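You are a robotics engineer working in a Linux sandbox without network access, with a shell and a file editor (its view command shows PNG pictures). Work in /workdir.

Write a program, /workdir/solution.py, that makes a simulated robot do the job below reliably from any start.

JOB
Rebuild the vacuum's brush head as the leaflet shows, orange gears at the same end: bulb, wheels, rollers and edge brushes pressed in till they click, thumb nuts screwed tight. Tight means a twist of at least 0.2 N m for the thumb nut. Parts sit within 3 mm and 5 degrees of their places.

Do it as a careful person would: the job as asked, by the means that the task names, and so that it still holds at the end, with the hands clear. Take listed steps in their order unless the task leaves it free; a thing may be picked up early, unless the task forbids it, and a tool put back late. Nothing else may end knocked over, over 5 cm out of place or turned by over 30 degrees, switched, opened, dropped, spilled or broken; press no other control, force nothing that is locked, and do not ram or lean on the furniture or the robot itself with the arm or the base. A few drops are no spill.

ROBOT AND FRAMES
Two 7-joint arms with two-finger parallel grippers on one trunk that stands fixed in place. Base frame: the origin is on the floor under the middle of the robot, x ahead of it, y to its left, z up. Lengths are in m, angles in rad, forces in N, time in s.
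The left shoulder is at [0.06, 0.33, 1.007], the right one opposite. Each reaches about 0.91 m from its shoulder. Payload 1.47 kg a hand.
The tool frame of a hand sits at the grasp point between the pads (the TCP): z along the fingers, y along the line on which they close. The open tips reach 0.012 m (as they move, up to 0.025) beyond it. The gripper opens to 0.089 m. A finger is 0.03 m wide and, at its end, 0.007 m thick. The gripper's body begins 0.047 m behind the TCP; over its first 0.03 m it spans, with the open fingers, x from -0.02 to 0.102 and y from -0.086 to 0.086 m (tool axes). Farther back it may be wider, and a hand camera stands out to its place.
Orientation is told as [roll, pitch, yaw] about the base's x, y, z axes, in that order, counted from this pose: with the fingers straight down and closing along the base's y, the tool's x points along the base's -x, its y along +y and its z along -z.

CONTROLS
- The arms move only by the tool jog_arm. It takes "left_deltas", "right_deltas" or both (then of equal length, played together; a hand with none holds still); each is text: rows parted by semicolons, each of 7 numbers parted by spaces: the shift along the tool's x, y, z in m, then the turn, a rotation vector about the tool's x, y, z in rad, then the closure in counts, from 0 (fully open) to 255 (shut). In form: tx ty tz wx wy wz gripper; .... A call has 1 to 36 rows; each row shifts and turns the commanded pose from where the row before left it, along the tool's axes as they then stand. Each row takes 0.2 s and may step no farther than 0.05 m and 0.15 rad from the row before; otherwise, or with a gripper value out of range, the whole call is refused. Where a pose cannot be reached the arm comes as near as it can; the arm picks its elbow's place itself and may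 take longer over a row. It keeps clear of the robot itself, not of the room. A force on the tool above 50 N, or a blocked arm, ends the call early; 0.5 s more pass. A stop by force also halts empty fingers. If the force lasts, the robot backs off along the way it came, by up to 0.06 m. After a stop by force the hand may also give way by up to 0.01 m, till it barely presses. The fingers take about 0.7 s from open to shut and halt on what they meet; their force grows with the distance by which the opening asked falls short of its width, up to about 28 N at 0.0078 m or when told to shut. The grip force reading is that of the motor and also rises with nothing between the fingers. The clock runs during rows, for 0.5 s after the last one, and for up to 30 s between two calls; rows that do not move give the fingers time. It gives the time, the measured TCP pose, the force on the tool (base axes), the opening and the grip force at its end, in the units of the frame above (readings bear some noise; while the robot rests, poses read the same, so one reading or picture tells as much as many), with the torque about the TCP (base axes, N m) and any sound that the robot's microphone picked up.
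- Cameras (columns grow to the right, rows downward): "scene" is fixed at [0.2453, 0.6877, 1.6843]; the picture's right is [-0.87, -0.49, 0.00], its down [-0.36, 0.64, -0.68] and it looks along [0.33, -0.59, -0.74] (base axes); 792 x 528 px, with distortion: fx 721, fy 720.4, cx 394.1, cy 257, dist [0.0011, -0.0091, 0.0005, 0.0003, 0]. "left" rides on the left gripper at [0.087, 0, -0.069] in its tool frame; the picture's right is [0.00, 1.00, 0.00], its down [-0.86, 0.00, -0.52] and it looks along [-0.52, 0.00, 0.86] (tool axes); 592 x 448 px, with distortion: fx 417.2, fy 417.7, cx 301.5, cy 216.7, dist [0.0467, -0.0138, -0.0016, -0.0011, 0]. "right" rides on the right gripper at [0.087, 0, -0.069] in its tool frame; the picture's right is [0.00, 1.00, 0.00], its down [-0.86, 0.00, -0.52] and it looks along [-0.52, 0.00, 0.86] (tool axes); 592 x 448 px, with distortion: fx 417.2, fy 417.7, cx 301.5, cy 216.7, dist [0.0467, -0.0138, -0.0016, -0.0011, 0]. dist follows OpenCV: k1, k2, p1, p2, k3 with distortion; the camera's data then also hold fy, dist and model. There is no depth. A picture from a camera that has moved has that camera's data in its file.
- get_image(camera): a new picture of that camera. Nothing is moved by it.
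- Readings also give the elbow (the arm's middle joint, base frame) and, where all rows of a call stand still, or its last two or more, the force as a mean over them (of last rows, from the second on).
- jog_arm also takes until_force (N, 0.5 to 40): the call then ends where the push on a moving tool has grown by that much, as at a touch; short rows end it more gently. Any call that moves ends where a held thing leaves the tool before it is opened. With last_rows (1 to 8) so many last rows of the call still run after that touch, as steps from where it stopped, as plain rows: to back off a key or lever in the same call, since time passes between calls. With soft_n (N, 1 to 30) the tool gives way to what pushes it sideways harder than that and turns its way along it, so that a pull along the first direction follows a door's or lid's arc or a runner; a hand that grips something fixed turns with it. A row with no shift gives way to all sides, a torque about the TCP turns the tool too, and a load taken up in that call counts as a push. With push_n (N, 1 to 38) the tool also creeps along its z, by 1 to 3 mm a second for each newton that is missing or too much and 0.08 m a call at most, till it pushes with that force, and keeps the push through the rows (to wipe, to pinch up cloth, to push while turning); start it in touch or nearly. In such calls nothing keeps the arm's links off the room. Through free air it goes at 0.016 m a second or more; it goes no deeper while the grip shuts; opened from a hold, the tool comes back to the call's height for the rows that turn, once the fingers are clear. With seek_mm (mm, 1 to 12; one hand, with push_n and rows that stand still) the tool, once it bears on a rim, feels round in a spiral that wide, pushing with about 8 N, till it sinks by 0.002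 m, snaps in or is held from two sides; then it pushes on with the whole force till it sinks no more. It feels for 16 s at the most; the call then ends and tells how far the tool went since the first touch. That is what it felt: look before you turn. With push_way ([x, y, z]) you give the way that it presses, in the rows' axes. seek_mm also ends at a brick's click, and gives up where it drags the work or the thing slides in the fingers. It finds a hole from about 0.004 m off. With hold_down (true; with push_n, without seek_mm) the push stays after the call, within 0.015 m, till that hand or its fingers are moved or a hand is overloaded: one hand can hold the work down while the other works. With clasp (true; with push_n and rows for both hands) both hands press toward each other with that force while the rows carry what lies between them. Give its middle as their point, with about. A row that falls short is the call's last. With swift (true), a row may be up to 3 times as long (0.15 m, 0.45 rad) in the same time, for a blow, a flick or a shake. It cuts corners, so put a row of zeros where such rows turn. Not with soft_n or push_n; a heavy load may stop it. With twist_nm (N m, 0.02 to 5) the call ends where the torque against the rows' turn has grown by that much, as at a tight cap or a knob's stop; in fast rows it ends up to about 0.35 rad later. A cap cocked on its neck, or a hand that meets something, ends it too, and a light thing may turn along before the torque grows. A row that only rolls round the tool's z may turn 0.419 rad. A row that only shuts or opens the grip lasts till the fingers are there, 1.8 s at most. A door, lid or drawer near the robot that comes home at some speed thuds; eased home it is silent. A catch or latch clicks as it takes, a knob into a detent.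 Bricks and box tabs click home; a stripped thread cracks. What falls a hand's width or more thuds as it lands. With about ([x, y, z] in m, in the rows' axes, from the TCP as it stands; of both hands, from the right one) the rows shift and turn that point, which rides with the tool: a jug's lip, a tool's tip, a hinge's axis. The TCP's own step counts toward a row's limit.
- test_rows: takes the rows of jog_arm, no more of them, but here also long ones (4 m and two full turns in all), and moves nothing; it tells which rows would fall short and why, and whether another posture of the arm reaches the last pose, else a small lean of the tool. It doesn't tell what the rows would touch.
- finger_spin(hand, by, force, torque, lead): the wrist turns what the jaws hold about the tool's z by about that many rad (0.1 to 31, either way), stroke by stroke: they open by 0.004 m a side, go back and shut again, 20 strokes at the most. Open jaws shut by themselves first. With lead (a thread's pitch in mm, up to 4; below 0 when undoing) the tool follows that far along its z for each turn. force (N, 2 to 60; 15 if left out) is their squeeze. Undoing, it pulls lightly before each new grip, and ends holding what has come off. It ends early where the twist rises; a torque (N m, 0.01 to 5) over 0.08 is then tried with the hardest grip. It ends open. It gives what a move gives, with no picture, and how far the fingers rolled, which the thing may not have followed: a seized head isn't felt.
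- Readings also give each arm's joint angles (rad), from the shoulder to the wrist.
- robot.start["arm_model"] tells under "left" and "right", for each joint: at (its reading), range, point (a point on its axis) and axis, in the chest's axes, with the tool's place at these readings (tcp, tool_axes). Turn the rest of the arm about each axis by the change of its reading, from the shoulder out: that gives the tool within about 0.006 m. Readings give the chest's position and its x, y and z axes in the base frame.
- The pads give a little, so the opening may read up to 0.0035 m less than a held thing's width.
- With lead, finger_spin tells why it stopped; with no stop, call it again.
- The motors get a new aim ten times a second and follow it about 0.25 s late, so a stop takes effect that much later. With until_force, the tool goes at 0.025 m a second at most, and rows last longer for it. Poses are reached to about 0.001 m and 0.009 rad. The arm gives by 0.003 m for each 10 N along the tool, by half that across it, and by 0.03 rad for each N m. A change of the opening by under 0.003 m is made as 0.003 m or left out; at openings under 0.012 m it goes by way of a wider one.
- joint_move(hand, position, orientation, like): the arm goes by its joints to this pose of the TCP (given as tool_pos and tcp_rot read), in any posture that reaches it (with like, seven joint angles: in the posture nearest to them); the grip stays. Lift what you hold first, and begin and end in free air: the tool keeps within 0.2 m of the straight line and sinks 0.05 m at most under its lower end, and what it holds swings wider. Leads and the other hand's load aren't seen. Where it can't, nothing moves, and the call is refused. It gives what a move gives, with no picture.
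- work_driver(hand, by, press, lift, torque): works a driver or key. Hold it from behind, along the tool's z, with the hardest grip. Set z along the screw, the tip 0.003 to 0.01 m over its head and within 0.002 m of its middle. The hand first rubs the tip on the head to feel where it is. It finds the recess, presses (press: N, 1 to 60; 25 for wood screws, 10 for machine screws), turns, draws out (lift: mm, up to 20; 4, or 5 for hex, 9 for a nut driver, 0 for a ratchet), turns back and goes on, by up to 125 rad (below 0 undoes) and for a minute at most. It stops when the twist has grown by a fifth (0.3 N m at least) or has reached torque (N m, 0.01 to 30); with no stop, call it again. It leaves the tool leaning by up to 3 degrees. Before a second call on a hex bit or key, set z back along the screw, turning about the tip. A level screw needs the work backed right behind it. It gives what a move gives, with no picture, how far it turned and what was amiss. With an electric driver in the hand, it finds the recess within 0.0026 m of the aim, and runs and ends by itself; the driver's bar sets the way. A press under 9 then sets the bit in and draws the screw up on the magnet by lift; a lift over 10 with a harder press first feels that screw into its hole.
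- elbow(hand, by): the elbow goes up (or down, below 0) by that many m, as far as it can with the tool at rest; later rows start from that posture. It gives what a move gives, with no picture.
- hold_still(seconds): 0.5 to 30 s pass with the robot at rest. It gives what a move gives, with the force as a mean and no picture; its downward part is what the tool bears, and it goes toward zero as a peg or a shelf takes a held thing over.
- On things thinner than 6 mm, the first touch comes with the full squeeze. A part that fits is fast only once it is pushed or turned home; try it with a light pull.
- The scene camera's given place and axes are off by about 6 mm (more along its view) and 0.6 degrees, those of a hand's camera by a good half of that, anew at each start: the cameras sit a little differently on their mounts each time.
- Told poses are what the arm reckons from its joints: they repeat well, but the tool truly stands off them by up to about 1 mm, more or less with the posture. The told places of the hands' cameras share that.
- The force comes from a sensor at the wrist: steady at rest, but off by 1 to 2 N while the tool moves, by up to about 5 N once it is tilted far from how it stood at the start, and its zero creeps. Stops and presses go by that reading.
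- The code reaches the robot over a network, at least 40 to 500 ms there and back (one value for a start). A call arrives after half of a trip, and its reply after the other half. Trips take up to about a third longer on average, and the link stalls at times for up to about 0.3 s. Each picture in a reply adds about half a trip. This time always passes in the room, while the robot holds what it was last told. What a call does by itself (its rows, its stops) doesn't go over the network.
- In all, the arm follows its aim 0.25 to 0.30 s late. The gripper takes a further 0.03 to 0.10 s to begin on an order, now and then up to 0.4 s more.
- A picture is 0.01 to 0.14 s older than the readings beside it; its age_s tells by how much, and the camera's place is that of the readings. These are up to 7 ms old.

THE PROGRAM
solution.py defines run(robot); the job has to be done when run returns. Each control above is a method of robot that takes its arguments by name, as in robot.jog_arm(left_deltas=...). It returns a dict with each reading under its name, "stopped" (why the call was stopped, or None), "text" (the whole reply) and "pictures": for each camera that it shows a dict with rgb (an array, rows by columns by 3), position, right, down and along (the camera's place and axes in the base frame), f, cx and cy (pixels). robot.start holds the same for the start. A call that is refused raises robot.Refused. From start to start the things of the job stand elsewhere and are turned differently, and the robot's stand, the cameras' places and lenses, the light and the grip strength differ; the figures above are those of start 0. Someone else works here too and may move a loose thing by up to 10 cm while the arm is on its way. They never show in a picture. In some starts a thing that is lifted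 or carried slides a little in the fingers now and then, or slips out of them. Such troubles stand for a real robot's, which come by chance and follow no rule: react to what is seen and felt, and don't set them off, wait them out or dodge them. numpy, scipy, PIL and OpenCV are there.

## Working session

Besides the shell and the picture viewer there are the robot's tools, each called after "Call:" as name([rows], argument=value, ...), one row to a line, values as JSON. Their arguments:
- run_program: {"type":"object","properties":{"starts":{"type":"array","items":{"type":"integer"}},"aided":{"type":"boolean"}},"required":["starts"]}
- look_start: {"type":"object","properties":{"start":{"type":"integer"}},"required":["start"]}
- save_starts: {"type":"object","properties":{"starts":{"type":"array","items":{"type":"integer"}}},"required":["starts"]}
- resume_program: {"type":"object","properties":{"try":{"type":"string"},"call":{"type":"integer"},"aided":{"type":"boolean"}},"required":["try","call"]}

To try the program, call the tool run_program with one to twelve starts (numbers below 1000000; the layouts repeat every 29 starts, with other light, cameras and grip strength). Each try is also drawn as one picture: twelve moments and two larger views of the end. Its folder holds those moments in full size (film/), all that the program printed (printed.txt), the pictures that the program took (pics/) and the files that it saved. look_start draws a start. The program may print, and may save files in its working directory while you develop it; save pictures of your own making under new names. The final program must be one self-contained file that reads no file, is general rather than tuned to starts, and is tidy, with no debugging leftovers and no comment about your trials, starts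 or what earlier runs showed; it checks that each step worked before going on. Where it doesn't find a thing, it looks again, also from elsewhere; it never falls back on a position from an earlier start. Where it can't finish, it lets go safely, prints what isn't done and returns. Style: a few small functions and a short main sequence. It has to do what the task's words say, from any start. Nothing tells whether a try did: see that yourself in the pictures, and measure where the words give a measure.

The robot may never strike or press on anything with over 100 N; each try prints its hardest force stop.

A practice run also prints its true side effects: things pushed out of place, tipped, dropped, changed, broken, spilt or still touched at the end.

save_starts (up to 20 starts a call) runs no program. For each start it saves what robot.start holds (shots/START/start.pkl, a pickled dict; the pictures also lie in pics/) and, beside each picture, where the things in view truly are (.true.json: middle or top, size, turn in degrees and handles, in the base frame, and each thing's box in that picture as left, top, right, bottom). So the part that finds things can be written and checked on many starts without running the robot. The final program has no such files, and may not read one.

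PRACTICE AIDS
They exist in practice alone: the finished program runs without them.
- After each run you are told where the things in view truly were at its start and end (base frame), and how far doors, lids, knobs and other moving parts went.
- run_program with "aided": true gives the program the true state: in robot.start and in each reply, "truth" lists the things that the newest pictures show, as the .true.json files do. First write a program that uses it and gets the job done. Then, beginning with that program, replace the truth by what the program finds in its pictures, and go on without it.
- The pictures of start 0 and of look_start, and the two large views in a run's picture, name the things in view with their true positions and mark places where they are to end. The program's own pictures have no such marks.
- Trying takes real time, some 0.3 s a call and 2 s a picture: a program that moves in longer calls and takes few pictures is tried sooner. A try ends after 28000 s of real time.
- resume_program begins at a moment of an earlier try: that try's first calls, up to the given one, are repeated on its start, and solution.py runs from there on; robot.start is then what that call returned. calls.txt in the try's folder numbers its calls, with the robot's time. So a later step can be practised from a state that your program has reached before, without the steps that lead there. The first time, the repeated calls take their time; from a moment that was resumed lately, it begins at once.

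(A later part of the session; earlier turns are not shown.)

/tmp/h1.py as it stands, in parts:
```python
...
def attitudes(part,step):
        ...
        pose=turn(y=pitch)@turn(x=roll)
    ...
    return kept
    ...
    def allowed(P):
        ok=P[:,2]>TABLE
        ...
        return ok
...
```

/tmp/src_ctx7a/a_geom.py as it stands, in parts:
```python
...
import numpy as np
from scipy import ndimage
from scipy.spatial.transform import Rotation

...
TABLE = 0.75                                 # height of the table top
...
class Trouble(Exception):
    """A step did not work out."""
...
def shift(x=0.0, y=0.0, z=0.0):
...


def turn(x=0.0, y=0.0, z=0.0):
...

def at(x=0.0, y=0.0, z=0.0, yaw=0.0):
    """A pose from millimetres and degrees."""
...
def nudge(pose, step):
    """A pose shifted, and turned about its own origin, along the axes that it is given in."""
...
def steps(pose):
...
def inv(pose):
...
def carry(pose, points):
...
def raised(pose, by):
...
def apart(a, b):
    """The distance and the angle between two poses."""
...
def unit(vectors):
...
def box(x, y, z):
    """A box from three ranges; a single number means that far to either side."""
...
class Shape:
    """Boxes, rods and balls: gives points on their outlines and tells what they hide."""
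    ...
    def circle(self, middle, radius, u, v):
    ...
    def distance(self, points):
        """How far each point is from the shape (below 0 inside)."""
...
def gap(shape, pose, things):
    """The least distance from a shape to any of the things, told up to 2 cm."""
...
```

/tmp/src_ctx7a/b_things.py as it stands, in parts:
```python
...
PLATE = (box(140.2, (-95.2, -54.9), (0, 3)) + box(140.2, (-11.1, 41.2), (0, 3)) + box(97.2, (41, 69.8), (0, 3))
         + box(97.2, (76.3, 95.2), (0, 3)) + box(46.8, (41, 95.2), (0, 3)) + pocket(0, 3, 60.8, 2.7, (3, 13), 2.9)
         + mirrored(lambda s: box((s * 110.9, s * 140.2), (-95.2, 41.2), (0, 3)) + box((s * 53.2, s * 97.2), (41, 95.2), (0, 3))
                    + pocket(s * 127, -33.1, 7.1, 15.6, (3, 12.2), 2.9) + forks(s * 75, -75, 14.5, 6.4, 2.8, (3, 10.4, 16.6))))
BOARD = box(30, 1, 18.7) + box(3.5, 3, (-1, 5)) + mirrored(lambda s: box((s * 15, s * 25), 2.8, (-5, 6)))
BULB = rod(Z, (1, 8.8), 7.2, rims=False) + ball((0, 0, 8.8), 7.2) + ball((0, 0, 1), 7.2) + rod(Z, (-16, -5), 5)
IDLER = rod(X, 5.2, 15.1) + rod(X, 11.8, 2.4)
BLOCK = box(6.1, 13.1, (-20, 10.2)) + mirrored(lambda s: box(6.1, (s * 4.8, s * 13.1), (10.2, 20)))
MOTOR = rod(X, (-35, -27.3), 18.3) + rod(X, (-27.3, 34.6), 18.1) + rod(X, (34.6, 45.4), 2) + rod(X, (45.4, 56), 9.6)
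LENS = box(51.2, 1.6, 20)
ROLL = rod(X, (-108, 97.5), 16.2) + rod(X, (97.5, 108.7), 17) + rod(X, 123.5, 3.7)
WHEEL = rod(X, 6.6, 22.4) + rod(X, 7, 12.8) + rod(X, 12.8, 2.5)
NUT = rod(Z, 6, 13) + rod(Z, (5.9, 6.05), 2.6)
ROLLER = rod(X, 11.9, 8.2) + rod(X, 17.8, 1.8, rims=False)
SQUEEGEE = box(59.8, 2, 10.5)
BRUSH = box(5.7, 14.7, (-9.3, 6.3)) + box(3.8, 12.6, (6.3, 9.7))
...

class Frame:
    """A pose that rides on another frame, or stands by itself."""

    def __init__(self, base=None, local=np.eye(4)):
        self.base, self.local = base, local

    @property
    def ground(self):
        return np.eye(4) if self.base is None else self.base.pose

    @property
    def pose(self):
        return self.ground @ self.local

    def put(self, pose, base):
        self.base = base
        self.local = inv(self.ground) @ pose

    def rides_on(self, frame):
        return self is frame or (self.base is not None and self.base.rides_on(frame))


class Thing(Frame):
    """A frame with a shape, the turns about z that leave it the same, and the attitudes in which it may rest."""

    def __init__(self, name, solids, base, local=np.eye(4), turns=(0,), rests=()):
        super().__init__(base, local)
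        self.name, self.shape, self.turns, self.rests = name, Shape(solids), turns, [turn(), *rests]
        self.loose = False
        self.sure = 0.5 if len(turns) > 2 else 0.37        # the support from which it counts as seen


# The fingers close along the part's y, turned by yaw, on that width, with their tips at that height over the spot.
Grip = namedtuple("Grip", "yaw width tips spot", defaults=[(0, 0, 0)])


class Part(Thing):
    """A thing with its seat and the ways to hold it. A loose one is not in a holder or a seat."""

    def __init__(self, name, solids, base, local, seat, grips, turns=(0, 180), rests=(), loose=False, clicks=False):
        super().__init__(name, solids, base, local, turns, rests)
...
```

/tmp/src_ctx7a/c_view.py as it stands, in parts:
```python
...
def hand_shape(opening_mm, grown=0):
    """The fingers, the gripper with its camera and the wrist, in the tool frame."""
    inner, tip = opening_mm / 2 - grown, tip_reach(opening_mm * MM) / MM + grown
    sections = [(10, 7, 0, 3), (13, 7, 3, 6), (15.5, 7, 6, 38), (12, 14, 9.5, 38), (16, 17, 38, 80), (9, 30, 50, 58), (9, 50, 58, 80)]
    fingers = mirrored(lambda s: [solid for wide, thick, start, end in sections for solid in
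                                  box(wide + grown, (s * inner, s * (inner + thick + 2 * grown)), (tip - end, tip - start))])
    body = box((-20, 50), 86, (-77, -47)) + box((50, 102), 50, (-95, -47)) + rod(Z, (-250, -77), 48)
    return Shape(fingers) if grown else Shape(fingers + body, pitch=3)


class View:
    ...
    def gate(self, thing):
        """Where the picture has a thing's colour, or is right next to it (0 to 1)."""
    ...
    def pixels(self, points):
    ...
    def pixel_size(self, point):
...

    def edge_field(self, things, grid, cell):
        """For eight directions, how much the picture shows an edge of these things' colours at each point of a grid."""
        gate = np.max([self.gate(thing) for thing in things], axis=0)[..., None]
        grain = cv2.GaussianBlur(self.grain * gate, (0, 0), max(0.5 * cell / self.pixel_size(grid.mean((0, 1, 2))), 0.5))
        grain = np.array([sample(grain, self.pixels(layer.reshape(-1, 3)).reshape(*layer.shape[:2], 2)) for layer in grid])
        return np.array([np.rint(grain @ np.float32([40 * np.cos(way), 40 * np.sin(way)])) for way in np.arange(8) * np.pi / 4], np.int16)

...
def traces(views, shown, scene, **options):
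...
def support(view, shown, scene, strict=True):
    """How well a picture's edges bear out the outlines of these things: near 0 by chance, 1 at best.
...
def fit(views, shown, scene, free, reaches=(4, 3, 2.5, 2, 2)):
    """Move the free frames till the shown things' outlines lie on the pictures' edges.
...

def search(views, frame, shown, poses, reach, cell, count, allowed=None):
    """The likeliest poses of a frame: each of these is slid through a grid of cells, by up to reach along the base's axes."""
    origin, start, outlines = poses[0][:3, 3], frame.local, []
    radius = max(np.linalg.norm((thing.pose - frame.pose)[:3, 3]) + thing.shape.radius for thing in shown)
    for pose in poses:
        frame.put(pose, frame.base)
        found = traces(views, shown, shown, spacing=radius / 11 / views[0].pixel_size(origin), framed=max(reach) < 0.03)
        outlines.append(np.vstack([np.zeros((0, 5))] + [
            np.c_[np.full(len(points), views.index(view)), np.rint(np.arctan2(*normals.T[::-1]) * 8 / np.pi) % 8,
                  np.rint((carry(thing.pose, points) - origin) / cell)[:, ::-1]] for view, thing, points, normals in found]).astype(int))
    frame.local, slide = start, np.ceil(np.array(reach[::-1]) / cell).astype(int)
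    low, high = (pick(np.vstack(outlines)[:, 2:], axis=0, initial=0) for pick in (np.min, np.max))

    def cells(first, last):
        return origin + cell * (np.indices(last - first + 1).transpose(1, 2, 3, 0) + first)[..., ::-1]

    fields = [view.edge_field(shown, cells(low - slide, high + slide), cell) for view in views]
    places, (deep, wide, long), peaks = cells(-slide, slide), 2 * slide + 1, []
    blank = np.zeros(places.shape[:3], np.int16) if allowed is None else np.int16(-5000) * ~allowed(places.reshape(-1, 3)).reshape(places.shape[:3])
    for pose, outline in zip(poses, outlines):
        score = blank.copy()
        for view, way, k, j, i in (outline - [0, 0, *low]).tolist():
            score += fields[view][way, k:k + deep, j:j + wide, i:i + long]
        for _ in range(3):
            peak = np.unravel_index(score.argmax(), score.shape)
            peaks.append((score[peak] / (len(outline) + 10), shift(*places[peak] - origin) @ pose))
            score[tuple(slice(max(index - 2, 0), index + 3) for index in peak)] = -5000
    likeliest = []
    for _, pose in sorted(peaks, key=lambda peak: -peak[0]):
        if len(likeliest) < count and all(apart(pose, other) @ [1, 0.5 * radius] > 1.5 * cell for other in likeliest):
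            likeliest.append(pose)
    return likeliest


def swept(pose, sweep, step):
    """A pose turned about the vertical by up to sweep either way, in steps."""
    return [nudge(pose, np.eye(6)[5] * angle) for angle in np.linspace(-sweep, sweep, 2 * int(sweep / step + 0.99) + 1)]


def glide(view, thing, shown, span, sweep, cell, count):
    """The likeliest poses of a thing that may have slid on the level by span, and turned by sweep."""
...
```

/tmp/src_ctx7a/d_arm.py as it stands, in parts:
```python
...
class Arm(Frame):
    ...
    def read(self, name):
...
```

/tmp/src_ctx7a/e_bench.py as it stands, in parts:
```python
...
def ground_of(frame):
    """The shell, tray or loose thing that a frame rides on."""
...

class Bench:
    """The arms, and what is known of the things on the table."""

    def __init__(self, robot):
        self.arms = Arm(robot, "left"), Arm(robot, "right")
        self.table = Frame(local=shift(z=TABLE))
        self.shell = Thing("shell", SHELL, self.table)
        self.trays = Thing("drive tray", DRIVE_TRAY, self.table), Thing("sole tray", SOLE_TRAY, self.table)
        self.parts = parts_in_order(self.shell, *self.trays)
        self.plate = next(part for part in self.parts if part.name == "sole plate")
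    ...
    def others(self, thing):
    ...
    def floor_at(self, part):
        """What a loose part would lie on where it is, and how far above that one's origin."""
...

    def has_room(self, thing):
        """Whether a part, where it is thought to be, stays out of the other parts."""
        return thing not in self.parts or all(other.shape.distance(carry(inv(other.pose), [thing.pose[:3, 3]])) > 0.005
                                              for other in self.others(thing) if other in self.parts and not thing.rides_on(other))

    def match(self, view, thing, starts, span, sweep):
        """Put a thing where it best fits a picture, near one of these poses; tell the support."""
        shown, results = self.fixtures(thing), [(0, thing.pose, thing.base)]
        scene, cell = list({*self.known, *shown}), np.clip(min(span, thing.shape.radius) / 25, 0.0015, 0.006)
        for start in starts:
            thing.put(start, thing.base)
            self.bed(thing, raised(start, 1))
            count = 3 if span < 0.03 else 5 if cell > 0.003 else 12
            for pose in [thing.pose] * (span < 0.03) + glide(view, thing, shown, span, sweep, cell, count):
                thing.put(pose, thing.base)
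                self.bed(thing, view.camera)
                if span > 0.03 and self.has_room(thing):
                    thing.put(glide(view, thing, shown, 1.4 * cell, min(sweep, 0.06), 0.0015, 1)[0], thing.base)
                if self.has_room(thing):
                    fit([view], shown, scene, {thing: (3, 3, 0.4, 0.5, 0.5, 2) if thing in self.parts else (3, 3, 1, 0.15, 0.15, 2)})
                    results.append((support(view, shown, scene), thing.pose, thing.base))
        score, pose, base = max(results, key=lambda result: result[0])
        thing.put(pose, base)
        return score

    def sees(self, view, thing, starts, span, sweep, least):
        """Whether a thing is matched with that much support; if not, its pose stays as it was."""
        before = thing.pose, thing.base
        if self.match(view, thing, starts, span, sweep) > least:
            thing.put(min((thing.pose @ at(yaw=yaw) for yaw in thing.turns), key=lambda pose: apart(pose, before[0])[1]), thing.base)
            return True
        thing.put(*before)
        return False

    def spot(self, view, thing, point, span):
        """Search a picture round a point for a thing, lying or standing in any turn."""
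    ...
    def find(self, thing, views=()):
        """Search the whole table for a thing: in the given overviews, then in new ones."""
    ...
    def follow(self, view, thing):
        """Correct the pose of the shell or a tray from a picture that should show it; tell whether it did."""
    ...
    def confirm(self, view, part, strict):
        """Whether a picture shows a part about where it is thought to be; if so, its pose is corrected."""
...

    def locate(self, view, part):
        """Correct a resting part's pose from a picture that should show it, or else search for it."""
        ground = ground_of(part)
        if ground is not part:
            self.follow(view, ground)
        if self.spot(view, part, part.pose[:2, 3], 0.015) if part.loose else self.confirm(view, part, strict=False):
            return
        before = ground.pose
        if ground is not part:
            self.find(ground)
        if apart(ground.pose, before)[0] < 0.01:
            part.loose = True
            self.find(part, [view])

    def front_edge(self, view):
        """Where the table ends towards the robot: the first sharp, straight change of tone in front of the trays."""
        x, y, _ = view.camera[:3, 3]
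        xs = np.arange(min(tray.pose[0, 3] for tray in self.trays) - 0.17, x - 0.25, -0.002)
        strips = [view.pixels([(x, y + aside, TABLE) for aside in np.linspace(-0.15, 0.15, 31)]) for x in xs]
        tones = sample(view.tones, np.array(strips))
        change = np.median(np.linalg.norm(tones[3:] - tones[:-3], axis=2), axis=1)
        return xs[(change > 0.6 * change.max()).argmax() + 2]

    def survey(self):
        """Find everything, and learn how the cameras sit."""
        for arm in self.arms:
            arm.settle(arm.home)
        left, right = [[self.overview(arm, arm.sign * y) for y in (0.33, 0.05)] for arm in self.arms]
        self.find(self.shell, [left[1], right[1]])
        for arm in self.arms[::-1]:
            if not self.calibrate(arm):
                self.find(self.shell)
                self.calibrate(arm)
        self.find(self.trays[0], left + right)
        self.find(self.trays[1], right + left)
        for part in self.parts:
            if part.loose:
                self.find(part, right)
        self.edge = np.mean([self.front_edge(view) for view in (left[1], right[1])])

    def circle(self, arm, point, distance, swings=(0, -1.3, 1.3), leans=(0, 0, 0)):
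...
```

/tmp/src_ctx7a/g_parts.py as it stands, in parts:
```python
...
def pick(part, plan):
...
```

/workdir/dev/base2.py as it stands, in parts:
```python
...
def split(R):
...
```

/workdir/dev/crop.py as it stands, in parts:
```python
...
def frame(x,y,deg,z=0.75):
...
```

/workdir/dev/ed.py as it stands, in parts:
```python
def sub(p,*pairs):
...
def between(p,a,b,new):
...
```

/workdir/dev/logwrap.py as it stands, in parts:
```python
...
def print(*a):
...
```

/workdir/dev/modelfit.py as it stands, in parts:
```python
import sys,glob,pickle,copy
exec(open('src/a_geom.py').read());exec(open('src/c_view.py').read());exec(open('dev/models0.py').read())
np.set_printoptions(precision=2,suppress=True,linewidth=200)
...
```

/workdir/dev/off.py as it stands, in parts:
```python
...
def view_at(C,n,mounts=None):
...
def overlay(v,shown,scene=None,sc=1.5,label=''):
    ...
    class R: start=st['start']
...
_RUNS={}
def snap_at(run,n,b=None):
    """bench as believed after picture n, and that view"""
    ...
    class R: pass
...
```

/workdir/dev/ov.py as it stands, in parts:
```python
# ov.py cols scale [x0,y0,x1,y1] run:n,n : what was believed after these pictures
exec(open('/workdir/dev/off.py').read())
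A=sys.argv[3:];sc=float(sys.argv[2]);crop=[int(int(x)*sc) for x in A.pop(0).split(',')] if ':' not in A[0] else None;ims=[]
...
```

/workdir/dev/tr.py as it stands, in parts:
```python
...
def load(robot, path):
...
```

View /workdir/view/a.png

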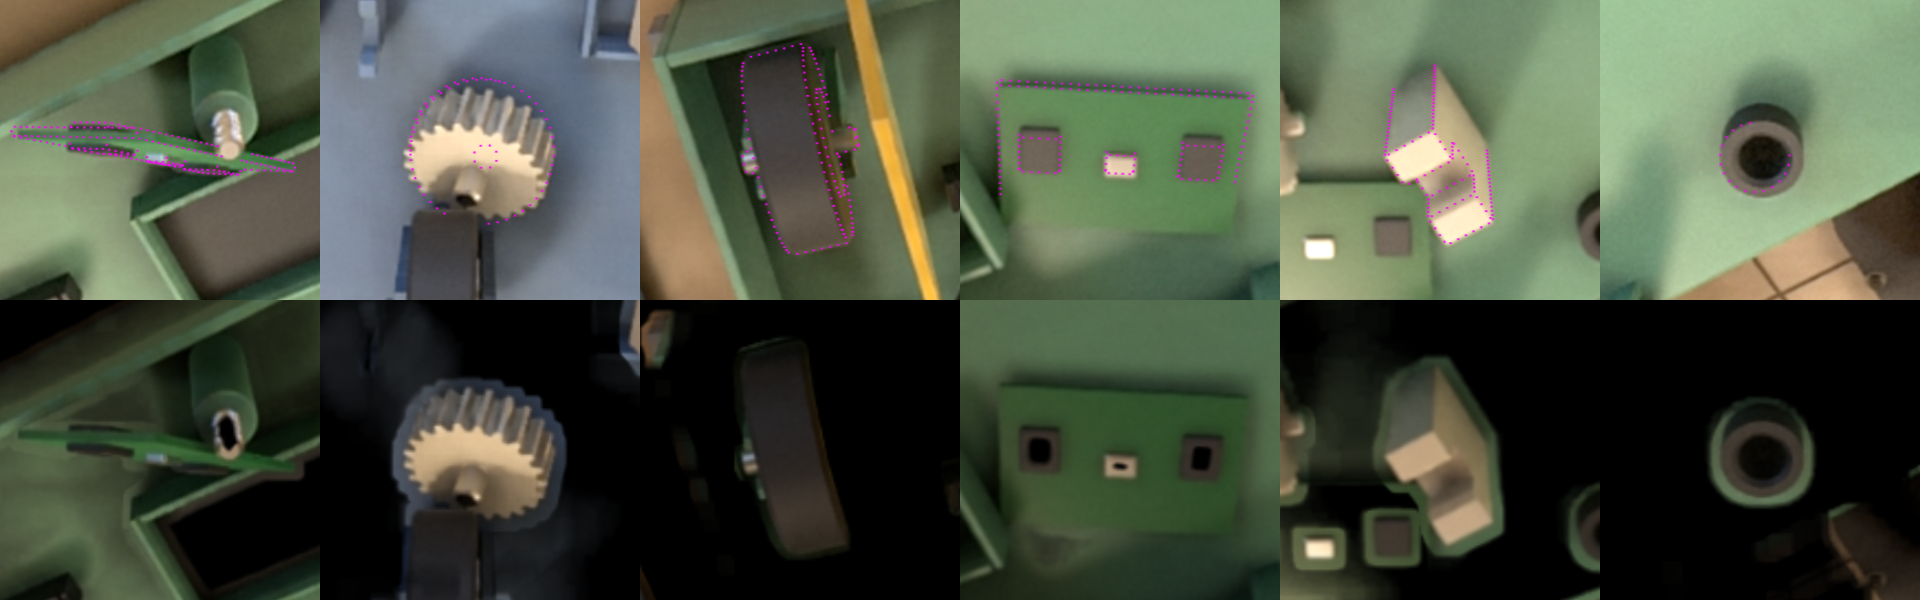

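```bash
cd /workdir; export OMP_NUM_THREADS=1; python3 - <<'E'
exec(open('dev/ed.py').read())
sub('src/a_geom.py',("from scipy import ndimage\n","from scipy.spatial import KDTree\n"))
between('src/b_things.py','class Frame:',None,'''class Frame:
    """A pose that rides on another frame, or stands by itself. What is loose lies flat on a floor, in any turn."""

    def __init__(self, base=None, local=np.eye(4), loose=False):
        self.base, self.local, self.loose = base, local, loose

    @property
    def ground(self):
        return np.eye(4) if self.base is None else self.base.pose

    @property
    def pose(self):
        return self.ground @ self.local

    def put(self, pose, base):
        self.base = base
        self.local = inv(self.ground) @ pose

    def rides_on(self, frame):
        return self is frame or (self.base is not None and self.base.rides_on(frame))


class Thing(Frame):
    """A frame with a shape, the turns about z that leave it the same, and the attitudes in which it may lie loose."""

    def __init__(self, name, solids, base, local=np.eye(4), turns=(0,), rests=(), loose=False):
        super().__init__(base, local, loose)
        self.name, self.shape, self.rests = name, Shape(solids), [turn(), *rests]
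        self.turns = [at(yaw=yaw) for yaw in turns]
        self.sure = 0.5 if len(turns) > 2 else 0.37        # the support from which it counts as seen

    @property
    def points(self):
        return carry(self.pose, self.shape.skin)


# The fingers close along that axis of the part, on that width, with their tips at that height over the spot.
Grip = namedtuple("Grip", "axis width tips spot", defaults=[(0, 0, 0)])


class Part(Thing):
    """A thing with its seat and the grips that take it there.

    For a part that lies astray there are further grips, the rolls about x that leave it the same,
    and the attitudes in which it stays standing when it is let go.
    """

    def __init__(self, name, solids, base, local, seat, grips, odd_grips=(), rolls=(0,), stands=(turn(),), clicks=False,
                 turns=(0, 180), **options):
        super().__init__(name, solids, base, local, turns, **options)
        self.seat, self.grips, self.odd_grips, self.stands, self.clicks = seat, grips, [*grips, *odd_grips], stands, clicks
        self.alike = [same @ turn(x=np.radians(roll)) for same in self.turns for roll in rolls]


def parts_in_order(shell, drive, sole):
    """The parts in the order of the leaflet's steps."""
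    both, any_angle = (1, -1), range(0, 360, 20)

    def ends(axis, width, tips, x):
        return [Grip(axis, width, tips, (s * x, 0, 0)) for s in both]

    plate = Part("sole plate", PLATE, sole, at(0, 58, 12.3), Frame(shell, at(z=44)), [Grip(Y, 11.2, 1.5, (0, 3, 3))],
                 turns=[0], stands=(), loose=True)
    return [
        Part("circuit board", BOARD, drive, at(72.5, 10, 23), Frame(shell, at(-50, 30, 23)), [Grip(Y, 6, -5)],
             [Grip(X, 60, -1.5, (0, 0, -8)), *ends(Z, 37.4, -1.5, 29)], turns=[0], stands=()),
        Part("bulb", BULB, drive, at(-17.5, 0, 20.2), Frame(shell, at(0, -69, 20.2)), [Grip(Y, 14.2, -4.5), Grip(Y, 14.2, -2, (0, 0, 4))],
             [Grip(Y, 10, -3, (0, 0, -19))], turns=any_angle, stands=(), clicks=True),
        Part("idler gear", IDLER, drive, at(-22.5, -64.6, 23), Frame(shell, at(102, -1.1, 27.5)), [Grip(Y, 30, -10), Grip(Y, 30, -3)],
             [Grip(X, 10.4, 4)], rolls=any_angle),
        *[Part("bearing block", BLOCK, drive, at(65 + s * 27.5, -55, 24.1), Frame(shell, at(s * 119, -33, 24.2)),
               [Grip(Y, 26.2, 0), Grip(X, 12.2, 11.8)],
               [Grip(axis, width, -1, (0, 0, z)) for axis, width in ((Y, 26.2), (X, 12.2)) for z in (8, -8)]) for s in both],
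        Part("motor", MOTOR, drive, at(38.5, 128.5, 22), Frame(shell, at(50, 26, 26)), [Grip(Y, 36.2, -6.5)],
             ends(Y, 36.2, -4, 18), turns=[0], rolls=any_angle),
        Part("lens", LENS, drive, at(47.5, 62, 24.1), Frame(shell, at(0, -90, 24.2)), [Grip(Y, 3.2, 0)],
             [*ends(Z, 40, -0.5, 40), *ends(Y, 3.2, 0, 35)], rolls=(0, 180), stands=()),
        Part("brush roll", ROLL, drive, at(-85, 0, 27.8, 90), Frame(shell, at(0, -33, 39)), [Grip(Y, 34.5, -11)],
             [*ends(Y, 34.5, -4, 0)[:1], *ends(Y, 34.5, -4, 35)], turns=[0], rolls=any_angle),
        *[Part("rear wheel", WHEEL, drive, at(40 + s * 37.5, -124.6, 28.9), Frame(shell, at(s * 115, 67, 42.5)),
               [Grip(X, 13.6, 8)], [Grip(Y, 44.8, -4)], rolls=any_angle, clicks=True) for s in both],
        plate,
        *[Part("thumb nut", NUT, sole, at(z=10.2), Frame(shell, at(s * 50, 73, 54.5)), [Grip(Y, 26, -4.5)],
               [Grip(Y, 26, 0, (0, 0, 2))], turns=any_angle, rolls=(0, 180), loose=True) for s in both],
        *[Part("front roller", ROLLER, sole, at(s * 105, -80, 15.8), Frame(plate, at(s * 75, -75, 12.2)),
               [Grip(Y, 16.4, -7), Grip(Y, 16.4, -2)], rolls=any_angle, clicks=True) for s in both],
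        Part("squeegee", SQUEEGEE, sole, at(0, -72, 14.3), Frame(plate, at(0, 3, 13.5)), [Grip(Y, 4, 1.5)],
             [*ends(Z, 21, -0.9, 42), *ends(Y, 4, 0, 40)], rolls=(0, 180), stands=()),
        *[Part("edge brush", BRUSH, sole, at(z=13.3), Frame(plate, at(s * 127, -33.1, 12.3)),
               [Grip(Y, 29.4, 1), Grip(X, 11.4, 1), Grip(Y, 29.4, 0, (0, 0, 3))], [Grip(X, 11.4, -3), Grip(Z, 19, -3)],
               rests=[turn(y=np.pi / 2)], stands=[turn(y=-0.26)], loose=True, clicks=True) for s in both]]
''')
sub('src/b_things.py',("[*ends(Y, 34.5, -4, 0)[:1], *ends(Y, 34.5, -4, 35)]","[Grip(Y, 34.5, -4), *ends(Y, 34.5, -4, 35)]"))
sub('src/c_view.py',
("""    body = box((-20, 50), 86, (-77, -47))""","""    body = box((-20, 50), max(60, inner + 42), (-77, -47))"""),
("""    def edge_field(""",'''    def blot_out(self, things):
        """Disregard the edges that these things account for."""
        clear = np.ones(self.grain.shape[:2], np.uint8)
        for _, thing, points, _ in traces([self], things, things):
            for pixel in np.rint(self.pixels(carry(thing.pose, points))).astype(int).tolist():
                cv2.circle(clear, pixel, 3, 0, -1)
        self.grain *= clear[..., None]

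    def edge_field('''),
("""        if len(likeliest) < count and all(apart(pose, other) @ [1, 0.5 * radius] > 1.5 * cell for other in likeliest):
            likeliest.append(pose)
""","""        if len(likeliest) < count and all(apart(pose, other) @ [1, 0.5 * radius] > 1.5 * cell for other in likeliest):
            likeliest.append(pose)
"""))
sub('src/e_bench.py',
("""thing.put(min((thing.pose @ at(yaw=yaw) for yaw in thing.turns), key""","""thing.put(min((thing.pose @ same for same in thing.turns), key"""))
between('src/e_bench.py','    def locate(','    def front_edge(','''    def locate(self, view, part):
        """Correct a resting part's pose from a picture that should show it."""
        ground, before = ground_of(part), part.pose
        if ground is not part:
            self.follow(view, ground)
        if self.spot(view, part, part.pose[:2, 3], 0.015) if part.loose else self.confirm(view, part, strict=False):
            return
        if ground is not part:
            self.find(ground)
        if apart(part.pose, before)[0] < 0.01:
            self.lose(part)
            raise Trouble(f"the {part.name} is not where it was")

    def lose(self, part):
        part.put(part.pose, self.table)
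        part.loose = False
        self.known.remove(part)

    def check_hold(self, view, part):
        """See whether a held part has slid down in the fingers, and allow for that."""
        start, results = part.pose, []
        for sink in np.arange(-0.004, 0.0125, 0.002):
            part.put(raised(start, -sink), part.base)
            fit([view], [part], self.known, {part: (0.5, 0.5, 2, 0.5, 2, 0.5)})
            results.append((support(view, [part], self.known, strict=False), (part.pose - start)[2, 3]))
        score, rise = max(results)
        part.put(raised(start, rise * (abs(rise) > 0.0035 and score > 0.08)), part.base)

    def rummage(self, views, part, point, span):
        """Search some views round a point for a part that may lie anyhow; gives the best support and pose."""
        cell = max(part.shape.radius / 9, 0.003)
        step, scene, results = 2 * cell / part.shape.radius, self.known + [part], []
        for view in views:
            view.blot_out(self.known)
        poses = [pose for attitude in attitudes(part, step) for pose in swept(shift(*point) @ attitude, np.pi, step)[1:]]
        part.put(poses[0], self.table)
        for pose in search(views, part, [part], poses, (span, span, min(span, 0.036)), cell, 16, self.vacant):
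            near = [nudge(pose, 0.4 * step * np.r_[0, 0, 0, way]) for way in itertools.product((0, -1, 1), repeat=3)]
            part.put(search(views, part, [part], near, [1.3 * cell] * 3, cell / 2, 1)[0], self.table)
            for _ in range(2):
                fit(views, [part], scene, {part: (3, 3, 3, 6, 6, 6)})
            floor, height = self.floor_at(part)
            sunk = floor.pose[2, 3] + height - part.points[:, 2].min()
            results.append((np.mean(np.sort([support(view, [part], scene) for view in views])[-2:]) * (sunk < 0.005) * self.has_room(part),
                            raised(part.pose, sunk * (sunk > -0.002))))
        return max(results, key=lambda result: result[0])

    def hunt(self, part):
        """Search for a lost part: first round where it was, then all over the table; at last a poorer likeness will do."""
        last = part.pose[:2, 3].clip([self.edge + 0.06, -0.55], [0.78, 0.55])
        grid = itertools.product((self.edge + 0.09, 0.78), np.linspace(-0.55, 0.55, 6))
        points = [(*point, TABLE + 0.038) for point in sorted([last, *grid], key=lambda point: np.linalg.norm(point - last))]

        @functools.cache
        def look(point, distance, span):
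            views = list(self.circle(self.arms[int(point[1] < 0)], point, distance))
            return self.rummage(views, part, point, span) if views else (0, None)

        for least, point in itertools.product((0.36, 0.24), points):
            score, pose = look(point, 0.3, 0.12)
            if score > 0.8 * least:
                score, pose = look(tuple(pose[:3, 3]), 0.16 + part.shape.radius, 0.012)
                if score > least:
                    part.put(max((pose @ same for same in part.alike), key=lambda pose: pose[2, 2] - abs(pose[2, 1])), self.table)
                    part.put(part.pose, self.floor_at(part)[0])
                    return self.known.append(part)
        raise Trouble(f"the {part.name} is nowhere to be seen")

''')
between('src/e_bench.py','    def has_room(','    def match(','''    def vacant(self, points):
        """Which of the points lie outside all known parts."""
        free = np.ones(len(points), bool)
        for part in set(self.parts) & set(self.known):
            local = carry(inv(part.pose), points)
            near = np.linalg.norm(local, axis=1) < part.shape.radius + 0.004
            free[near] &= part.shape.distance(local[near]) > 0.003
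        return free

    def has_room(self, thing):
        """Whether a part, where it is thought to be, stays out of the other parts."""
        parts = [other for other in self.others(thing) if other in self.parts and not thing.rides_on(other)]
        return thing not in self.parts or (gap(thing.shape, thing.pose, parts) > -0.004 and all(
            other.shape.distance(carry(inv(other.pose), [thing.pose[:3, 3]])) > 0.003 for other in parts))

''')
sub('src/e_bench.py',('''class Bench:
''','''def attitudes(part, step):
    """The ways, about a step apart, in which a part may lean or lie, save those in which it would stand tall."""
    alike, kept = np.array(part.alike)[:, :3, :3], []
    for roll, pitch in itertools.product(np.arange(0, 2 * np.pi, step), np.linspace(-np.pi / 2, np.pi / 2, 2 * int(np.pi / 2 / step) + 3)):
        pose = turn(y=pitch) @ turn(x=roll)
        up = pose[2, :3]
        if np.ptp(part.shape.skin @ up) < 0.095 and all((alike @ up @ other[2, :3]).max() < np.cos(0.7 * step) for other in kept):
            kept.append(pose)
    return kept


class Bench:
'''))
E
cat > /tmp/h4.py <<'E'
exec(open('/workdir/dev/off.py').read())
D=pickle.load(open('/workdir/dev/drops.pkl','rb'));out={}
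only=[int(x) for x in sys.argv[3:]]
for run in sys.argv[1:3]:
    placed={}
    for i,d in enumerate(D):
        if not d['run'].endswith(run): continue
        b,v=snap_at(d['run'],d['pics'][-1]);C=_RUNS[d['run']][0];M={a.side:a.mount for a in b.arms}
        V=[view_at(C,n,M) for n in d['pics'][1:]];part=b.parts[d['k']];t0=time.time()
        for k,p in placed.items(): b.parts[k].put(p,b.table);b.parts[k].loose=False;b.known.append(b.parts[k])
        point=carry(V[0].camera,unit(np.array([0,-.1,1]))*(0.19+part.shape.radius));point[2]=TABLE+0.038;part.loose=False
        s,pose=b.rummage(V,part,point,0.1);part.put(pose,b.table)
        T=[t for v in V for t in v.truth if part.name.split()[-1] in t['name'] and 'tray' not in t['name']]
        e=min([np.linalg.norm(t['centre']-part.pose[:3,3]) for t in T],default=9)*1e3
        print(i,part.name,'%.2f'%s,'err %.0f'%e,round(time.time()-t0),flush=True)
        if s>0.3: placed[d['k']]=part.pose
        u=V[0].pixels([part.pose[:3,3]])[0];sc=min(0.055/(part.shape.radius+0.012),2)*1.05
        im=cv2.getRectSubPix(overlay(V[0],[part],b.known+[part],sc),(240,220),tuple(map(float,u*sc)));cv2.putText(im,'%d %.2f'%(i,s),(2,14),0,0.5,(0,255,255),1)
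        out[i]=(s,part.pose,im)
pickle.dump(out,open('/tmp/h1_%s.pkl'%sys.argv[1],'wb'))
E
(python3 /tmp/h4.py 121 124 > /tmp/o0 2>&1 & python3 /tmp/h4.py 137 127 > /tmp/o1 2>&1; wait); cat /tmp/o0 /tmp/o1 | sort -n | paste - - 
```

```text
0 thumb nut 0.28 err 875 6	1 thumb nut 0.76 err 861 7
2 front roller 0.49 err 102 6	3 front roller 0.08 err 114 7
4 squeegee 0.73 err 0 10	5 edge brush 0.45 err 2 22
6 circuit board 0.58 err 1 94	7 bulb 0.00 err 766 7
8 idler gear 0.37 err 1 7	9 bearing block 0.09 err 74 33
10 bearing block 0.57 err 1 27	11 motor 0.44 err 11 9
12 lens 0.64 err 2 11	13 brush roll 0.39 err 11 9
14 rear wheel 0.52 err 1 11	15 rear wheel 0.60 err 2 13
16 sole plate 0.44 err 8 26	17 circuit board 0.00 err 85 95
18 bulb 0.55 err 2 6	19 idler gear 0.26 err 2 6
20 bearing block 0.14 err 229 47	21 motor 0.38 err 11 10
22 lens 0.54 err 3 10	23 brush roll 0.53 err 1 9
24 rear wheel 0.57 err 1 11	25 rear wheel 0.43 err 1 11
26 sole plate 0.40 err 7 28	27 circuit board -0.00 err 61 97
28 bulb 0.56 err 1 8	29 idler gear 0.53 err 1 7
30 bearing block 0.58 err 1 47	31 bearing block 0.71 err 2 35
32 motor 0.08 err 260 6	33 lens 0.66 err 3 7
34 brush roll 0.10 err 9 6	35 rear wheel 0.72 err 1 9
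36 rear wheel 0.64 err 1 9	37 sole plate 0.38 err 12 28
```

```bash
cd /workdir; export OMP_NUM_THREADS=1; cat > /tmp/h5.py <<'E'
exec(open('/workdir/dev/off.py').read())
D=pickle.load(open('/workdir/dev/drops.pkl','rb'));rows=[]
i=int(sys.argv[1])
d=D[i];b,v=snap_at(d['run'],d['pics'][-1]);C=_RUNS[d['run']][0];M={a.side:a.mount for a in b.arms}
V=[view_at(C,n,M) for n in d['pics'][1:]];part=b.parts[d['k']];part.loose=False
point=carry(V[0].camera,unit(np.array([0,-.1,1]))*(0.19+part.shape.radius));point[2]=TABLE+0.038
for v in V: v.blot_out(b.known)
cell=max(part.shape.radius/9,0.003);step=2*cell/part.shape.radius
poses=[p for a in attitudes(part,step) for p in swept(shift(*point)@a,np.pi,step)[1:]];part.put(poses[0],b.table)
t0=time.time();R=search(V,part,[part],poses,(.1,.1,.036),cell,40,b.vacant);print(len(poses),time.time()-t0)
ims=[]
for k,p in enumerate(R):
    part.put(p,b.table);print(k,np.round((p[:3,3]-point)*1e3),np.round(p[2,:3],1),'low %.0f'%(1e3*(part.points[:,2].min()-TABLE)),b.has_room(part),end=' | ' if k%2==0 else '\n')
for v in V:
    g=np.linalg.norm(v.grain,axis=2)*v.gate(part);im=cv2.cvtColor((g*255).astype(np.uint8),8)
    for p in R[:16]: cv2.circle(im,tuple(v.pixels([p[:3,3]])[0].astype(int).tolist()),4,(0,0,255),1)
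    ims.append(im)
cv2.imwrite('/tmp/h5_%d.png'%i,np.hstack(ims))
E
(python3 /tmp/h5.py 27 > /tmp/o0 2>&1 & python3 /tmp/h5.py 34 > /tmp/o1 2>&1; wait); cat /tmp/o0; head -5 /tmp/o1; python3 -c "
import cv2,numpy as np
cv2.imwrite('view/a.png',np.vstack([cv2.imread('/tmp/h5_%d.png'%i) for i in (27,34)]))"
```

```text
9720 57.593799352645874
0 [-51.  24. -27.] [ 0.6 -0.5 -0.7] low -19 True | 1 [-59.  27. -39.] [ 0.6 -0.5 -0.7] low -30 True
2 [-51.  24. -27.] [0.6 0.5 0.7] low -18 True | 3 [-55.  27. -35.] [-0.6 -0.4  0.7] low -28 True
4 [-55.  27. -35.] [ 0.6 -0.3 -0.8] low -28 True | 5 [-55.  27. -35.] [-0.6  0.4 -0.7] low -28 True
6 [-55.  24. -35.] [ 0.2 -0.4 -0.9] low -20 True | 7 [-59.  27. -39.] [-0.4  0.4  0.8] low -28 True
8 [-43.  20. -16.] [ 0.6 -0.5 -0.7] low -7 True | 9 [-43.  27. -16.] [-0.7  0.4  0.6] low -9 True
10 [-55.  39. -20.] [0.9 0.2 0.3] low -16 True | 11 [-55.  27. -35.] [0.6 0.4 0.8] low -28 True
12 [-55.  39. -20.] [ 0.9 -0.2 -0.4] low -16 True | 13 [-43.  27. -16.] [-0.7 -0.4 -0.6] low -10 True
14 [-39.  27.  -8.] [-0.6  0.5  0.7] low 1 True | 15 [-59.  24. -39.] [-0.8 -0.5  0.3] low -32 True
16 [-59.  27. -39.] [-0.4 -0.4 -0.8] low -29 True | 17 [-43.  27. -16.] [ 0.7 -0.5  0.5] low -9 True
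18 [-39.  27.  -8.] [ 0.7 -0.5  0.5] low -1 True | 19 [-59.  27. -39.] [0.6 0.5 0.7] low -30 True
20 [-59.  24. -39.] [-0.2 -0.4 -0.9] low -24 True | 21 [-43.  27. -16.] [ 0.7  0.5 -0.5] low -9 True
22 [-43.  20. -16.] [0.6 0.5 0.7] low -7 True | 23 [-59.  24. -39.] [-0.2  0.4  0.9] low -24 True
24 [-51.  24. -27.] [-0.6  0.5 -0.6] low -18 True | 25 [-59.  24. -39.] [ 0.2 -0.5  0.9] low -23 True
26 [-59.  24. -39.] [0.2 0.4 0.9] low -24 True | 27 [-59.  27. -39.] [-0.8  0.4 -0.3] low -33 True
28 [ -4.   4. -35.] [-0.2 -1.  -0. ] low -5 True | 29 [-47.  20. -24.] [-0.4 -0.4  0.8] low -12 True
30 [-39.  27.  -8.] [ 0.6  0.5 -0.6] low 2 True | 31 [-43.  24. -16.] [-0.6 -0.5 -0.7] low -7 True
32 [-47.  24. -20.] [-0.7  0.5 -0.5] low -13 True | 33 [-51.  24. -27.] [-0.6 -0.6  0.6] low -18 True
34 [-47.  24. -24.] [-0.6 -0.4  0.7] low -16 True | 35 [-59.  31. -39.] [ 0.8 -0.4 -0.4] low -33 True
36 [-47.  20. -24.] [ 0.4 -0.5 -0.7] low -11 True | 37 [-47.  24. -24.] [ 0.7 -0.4 -0.6] low -17 True
38 [-55.  39. -20.] [-0.9  0.2 -0.3] low -16 True | 39 [ -4.   4. -31.] [-0.2 -0.9 -0.3] low -5 True
180 1.016841173171997
0 [ 0.  0. 14.] [-0.2  1.   0. ] low 14 True | 1 [-14.  27.  14.] [0.2 1.  0. ] low 15 True
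2 [ 0.  0. 14.] [-0.2  0.   1. ] low 14 True | 3 [-14.  27.  14.] [0.2 0.  1. ] low 15 True
4 [  0. -14. -14.] [0.2 1.  0. ] low -13 True | 5 [0. 0. 0.] [0. 0. 1.] low 21 True
6 [-14.  27.   0.] [0. 0. 1.] low 21 True | 7 [0. 0. 0.] [0.  0.8 0.6] low 21 True
```

View /workdir/view/a.png

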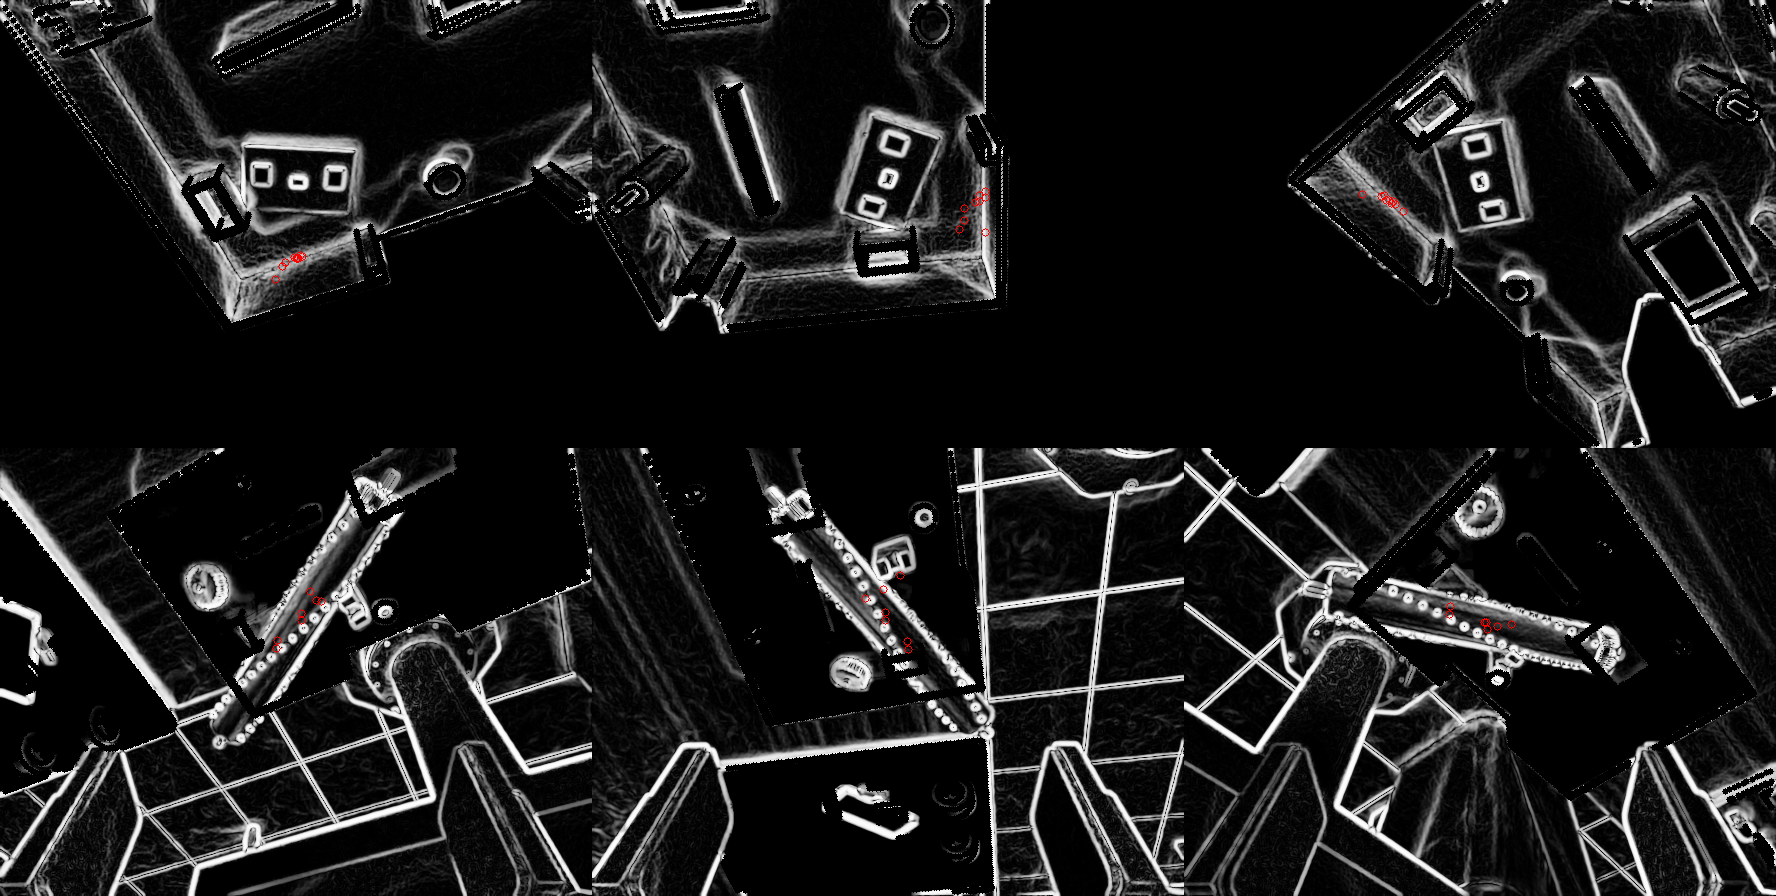

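```bash
cd /workdir; export OMP_NUM_THREADS=1; python3 - <<'E'
exec(open('dev/ed.py').read())
between('src/c_view.py','def search(','def swept(','''def search(views, frame, shown, poses, reach, cell, count, allowed=None):
    """The likeliest poses of a frame: each of these is slid through a grid of cells, by up to reach along the base's axes."""
    origin, start, outlines = poses[0][:3, 3], frame.local, []
    radius = max(np.linalg.norm((thing.pose - frame.pose)[:3, 3]) + thing.shape.radius for thing in shown)
    for pose in poses:
        frame.put(pose, frame.base)
        found = traces(views, shown, shown, spacing=radius / 11 / views[0].pixel_size(origin), framed=max(reach) < 0.03)
        outlines.append(np.vstack([np.zeros((0, 5))] + [
            np.c_[np.full(len(points), views.index(view)), np.rint(np.arctan2(*normals.T[::-1]) * 8 / np.pi) % 8,
                  np.rint((carry(thing.pose, points) - origin) / cell)[:, ::-1]] for view, thing, points, normals in found]).astype(int))
    frame.local, slide = start, np.ceil(np.array(reach[::-1]) / cell).astype(int)
    low, high = (pick(np.vstack(outlines)[:, 2:], axis=0, initial=0) for pick in (np.min, np.max))

    def cells(first, last):
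        return origin + cell * (np.indices(last - first + 1).transpose(1, 2, 3, 0) + first)[..., ::-1]

    fields = [view.edge_field(shown, cells(low - slide, high + slide), cell) for view in views]
    places, (deep, wide, long), barred, peaks = cells(-slide, slide), 2 * slide + 1, -5000, []
    blank = np.zeros((deep, wide, long), np.int16)
    if allowed:
        blank[~allowed(places.reshape(-1, 3)).reshape(blank.shape)] = barred
    for pose, outline in zip(poses, outlines):
        score = blank.copy()
        if allowed:
            score[places[:, 0, 0, 2] + (outline[:, 2].min(initial=0) + 1) * cell < TABLE] = barred
        for view, way, k, j, i in (outline - [0, 0, *low]).tolist():
            score += fields[view][way, k:k + deep, j:j + wide, i:i + long]
        for _ in range(3):
            peak = np.unravel_index(score.argmax(), score.shape)
            peaks.append((score[peak] / (len(outline) + 10), shift(*places[peak] - origin) @ pose))
            score[tuple(slice(max(index - 2, 0), index + 3) for index in peak)] = barred
    return varied(*map(np.array, zip(*peaks)), count, 1.5 * cell, radius)


def varied(scores, poses, count, least, radius):
    """So many well-scoring poses that are not much alike, and rather not all in one place."""
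    chosen = []
    while len(chosen) < count and scores.max() > -1000:
        chosen.append(poses[scores.argmax()])
        distances = np.linalg.norm((poses - chosen[-1])[:, :3, 3], axis=1)
        angles = np.linalg.norm((poses - chosen[-1])[:, :3, :3], axis=(1, 2)) / 2 ** 0.5
        scores = np.where(distances + 0.5 * radius * angles < least, -np.inf, scores * np.where(distances < radius, 0.88, 1))
    return chosen


''')
sub('src/e_bench.py',
("cell = max(part.shape.radius / 9, 0.003)","cell = np.clip(part.shape.radius / 9, 0.003, 0.012)"),
("""            near = [nudge(pose, 0.4 * step * np.r_[0, 0, 0, way]) for way in itertools.product((0, -1, 1), repeat=3)]
            part.put(search(views, part, [part], near, [1.3 * cell] * 3, cell / 2, 1)[0], self.table)
""","""            for scale in 0.5 ** np.arange(1 + (cell > 0.005)):
                near = [nudge(pose, 0.4 * scale * step * np.r_[0, 0, 0, way]) for way in itertools.product((0, -1, 1), repeat=3)]
                pose, = search(views, part, [part], near, [1.3 * scale * cell] * 3, scale * cell / 2, 1)
            part.put(pose, self.table)
"""))
E
(python3 /tmp/h4.py 121 124 > /tmp/o0 2>&1 & python3 /tmp/h4.py 137 127 > /tmp/o1 2>&1; wait); cat /tmp/o0 /tmp/o1 | sort -n | paste - - 
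```

```text
0 thumb nut 0.28 err 875 6	1 thumb nut 0.75 err 861 7
2 front roller 0.48 err 102 6	3 front roller 0.15 err 54 6
4 squeegee 0.73 err 0 12	5 edge brush 0.45 err 1 15
6 circuit board 0.55 err 0 77	7 bulb 0.22 err 819 6
8 idler gear 0.37 err 1 4	9 bearing block 0.15 err 109 44
10 bearing block 0.57 err 1 44	11 motor 0.48 err 11 12
12 lens 0.63 err 2 9	13 brush roll 0.46 err 11 10
14 rear wheel 0.52 err 1 8	15 rear wheel 0.59 err 1 9
16 sole plate 0.62 err 1 43	17 circuit board 0.28 err 2 81
18 bulb 0.55 err 2 6	19 idler gear 0.26 err 2 6
20 bearing block 0.27 err 170 36	21 motor 0.38 err 11 9
22 lens 0.66 err 2 8	23 brush roll 0.48 err 10 10
24 rear wheel 0.57 err 1 11	25 rear wheel 0.43 err 1 10
26 sole plate 0.65 err 3 41	27 circuit board 0.49 err 1 67
28 bulb 0.56 err 1 6	29 idler gear 0.48 err 1 5
30 bearing block 0.52 err 1 38	31 bearing block 0.55 err 0 39
32 motor 0.11 err 263 9	33 lens 0.66 err 2 8
34 brush roll 0.22 err 137 8	35 rear wheel 0.72 err 1 8
36 rear wheel 0.64 err 1 12	37 sole plate 0.46 err 10 43
```

```bash
cd /workdir; export OMP_NUM_THREADS=1; cat > /tmp/h6.py <<'E'
exec(open('/workdir/dev/off.py').read())
D=pickle.load(open('/workdir/dev/drops.pkl','rb'));o={}
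for r in '121','137': o.update(pickle.load(open(f'/tmp/h1_{r}.pkl','rb')))
ims=[]
for i in 13,23,34:
    d=D[i];b,v=snap_at(d['run'],d['pics'][-1]);C=_RUNS[d['run']][0];M={a.side:a.mount for a in b.arms}
    V=[view_at(C,n,M) for n in d['pics'][1:]];part=b.parts[d['k']];part.put(o[i][1],b.table)
    T=[t for v in V for t in v.truth if 'roll' in t['name'] and 'front' not in t['name']][0]
    print(i,np.round(carry(inv(part.pose),T['centre'])*1e3),T,part.pose[2,:3])
    ims.append(np.hstack([overlay(v,[part],b.known+[part],1.05) for v in V]))
cv2.imwrite('/workdir/view/a.png',np.vstack(ims))
E
python3 /tmp/h6.py
```

```text
13 [-11.  -1.  -0.] {'name': 'brush roll', 'centre': [0.575, 0.11, 0.788], 'size': [0.247, 0.036, 0.036], 'yaw': -42.0, 'tilt': 46, 'foot_top_z': [0.752, 0.824]} [-0.07  0.2   0.98]
23 [-10.  -0.  -0.] {'name': 'brush roll', 'centre': [0.623, 0.431, 0.772], 'size': [0.247, 0.036, 0.036], 'yaw': -2.0, 'tilt': 52, 'foot_top_z': [0.747, 0.797]} [-0.01 -0.01  1.  ]
34 [102.  67. -63.] {'name': 'brush roll', 'centre': [0.538, 0.121, 0.8], 'size': [0.247, 0.036, 0.036], 'yaw': -56.0, 'tilt': 62, 'foot_top_z': [0.757, 0.842]} [0.17 0.03 0.98]
```

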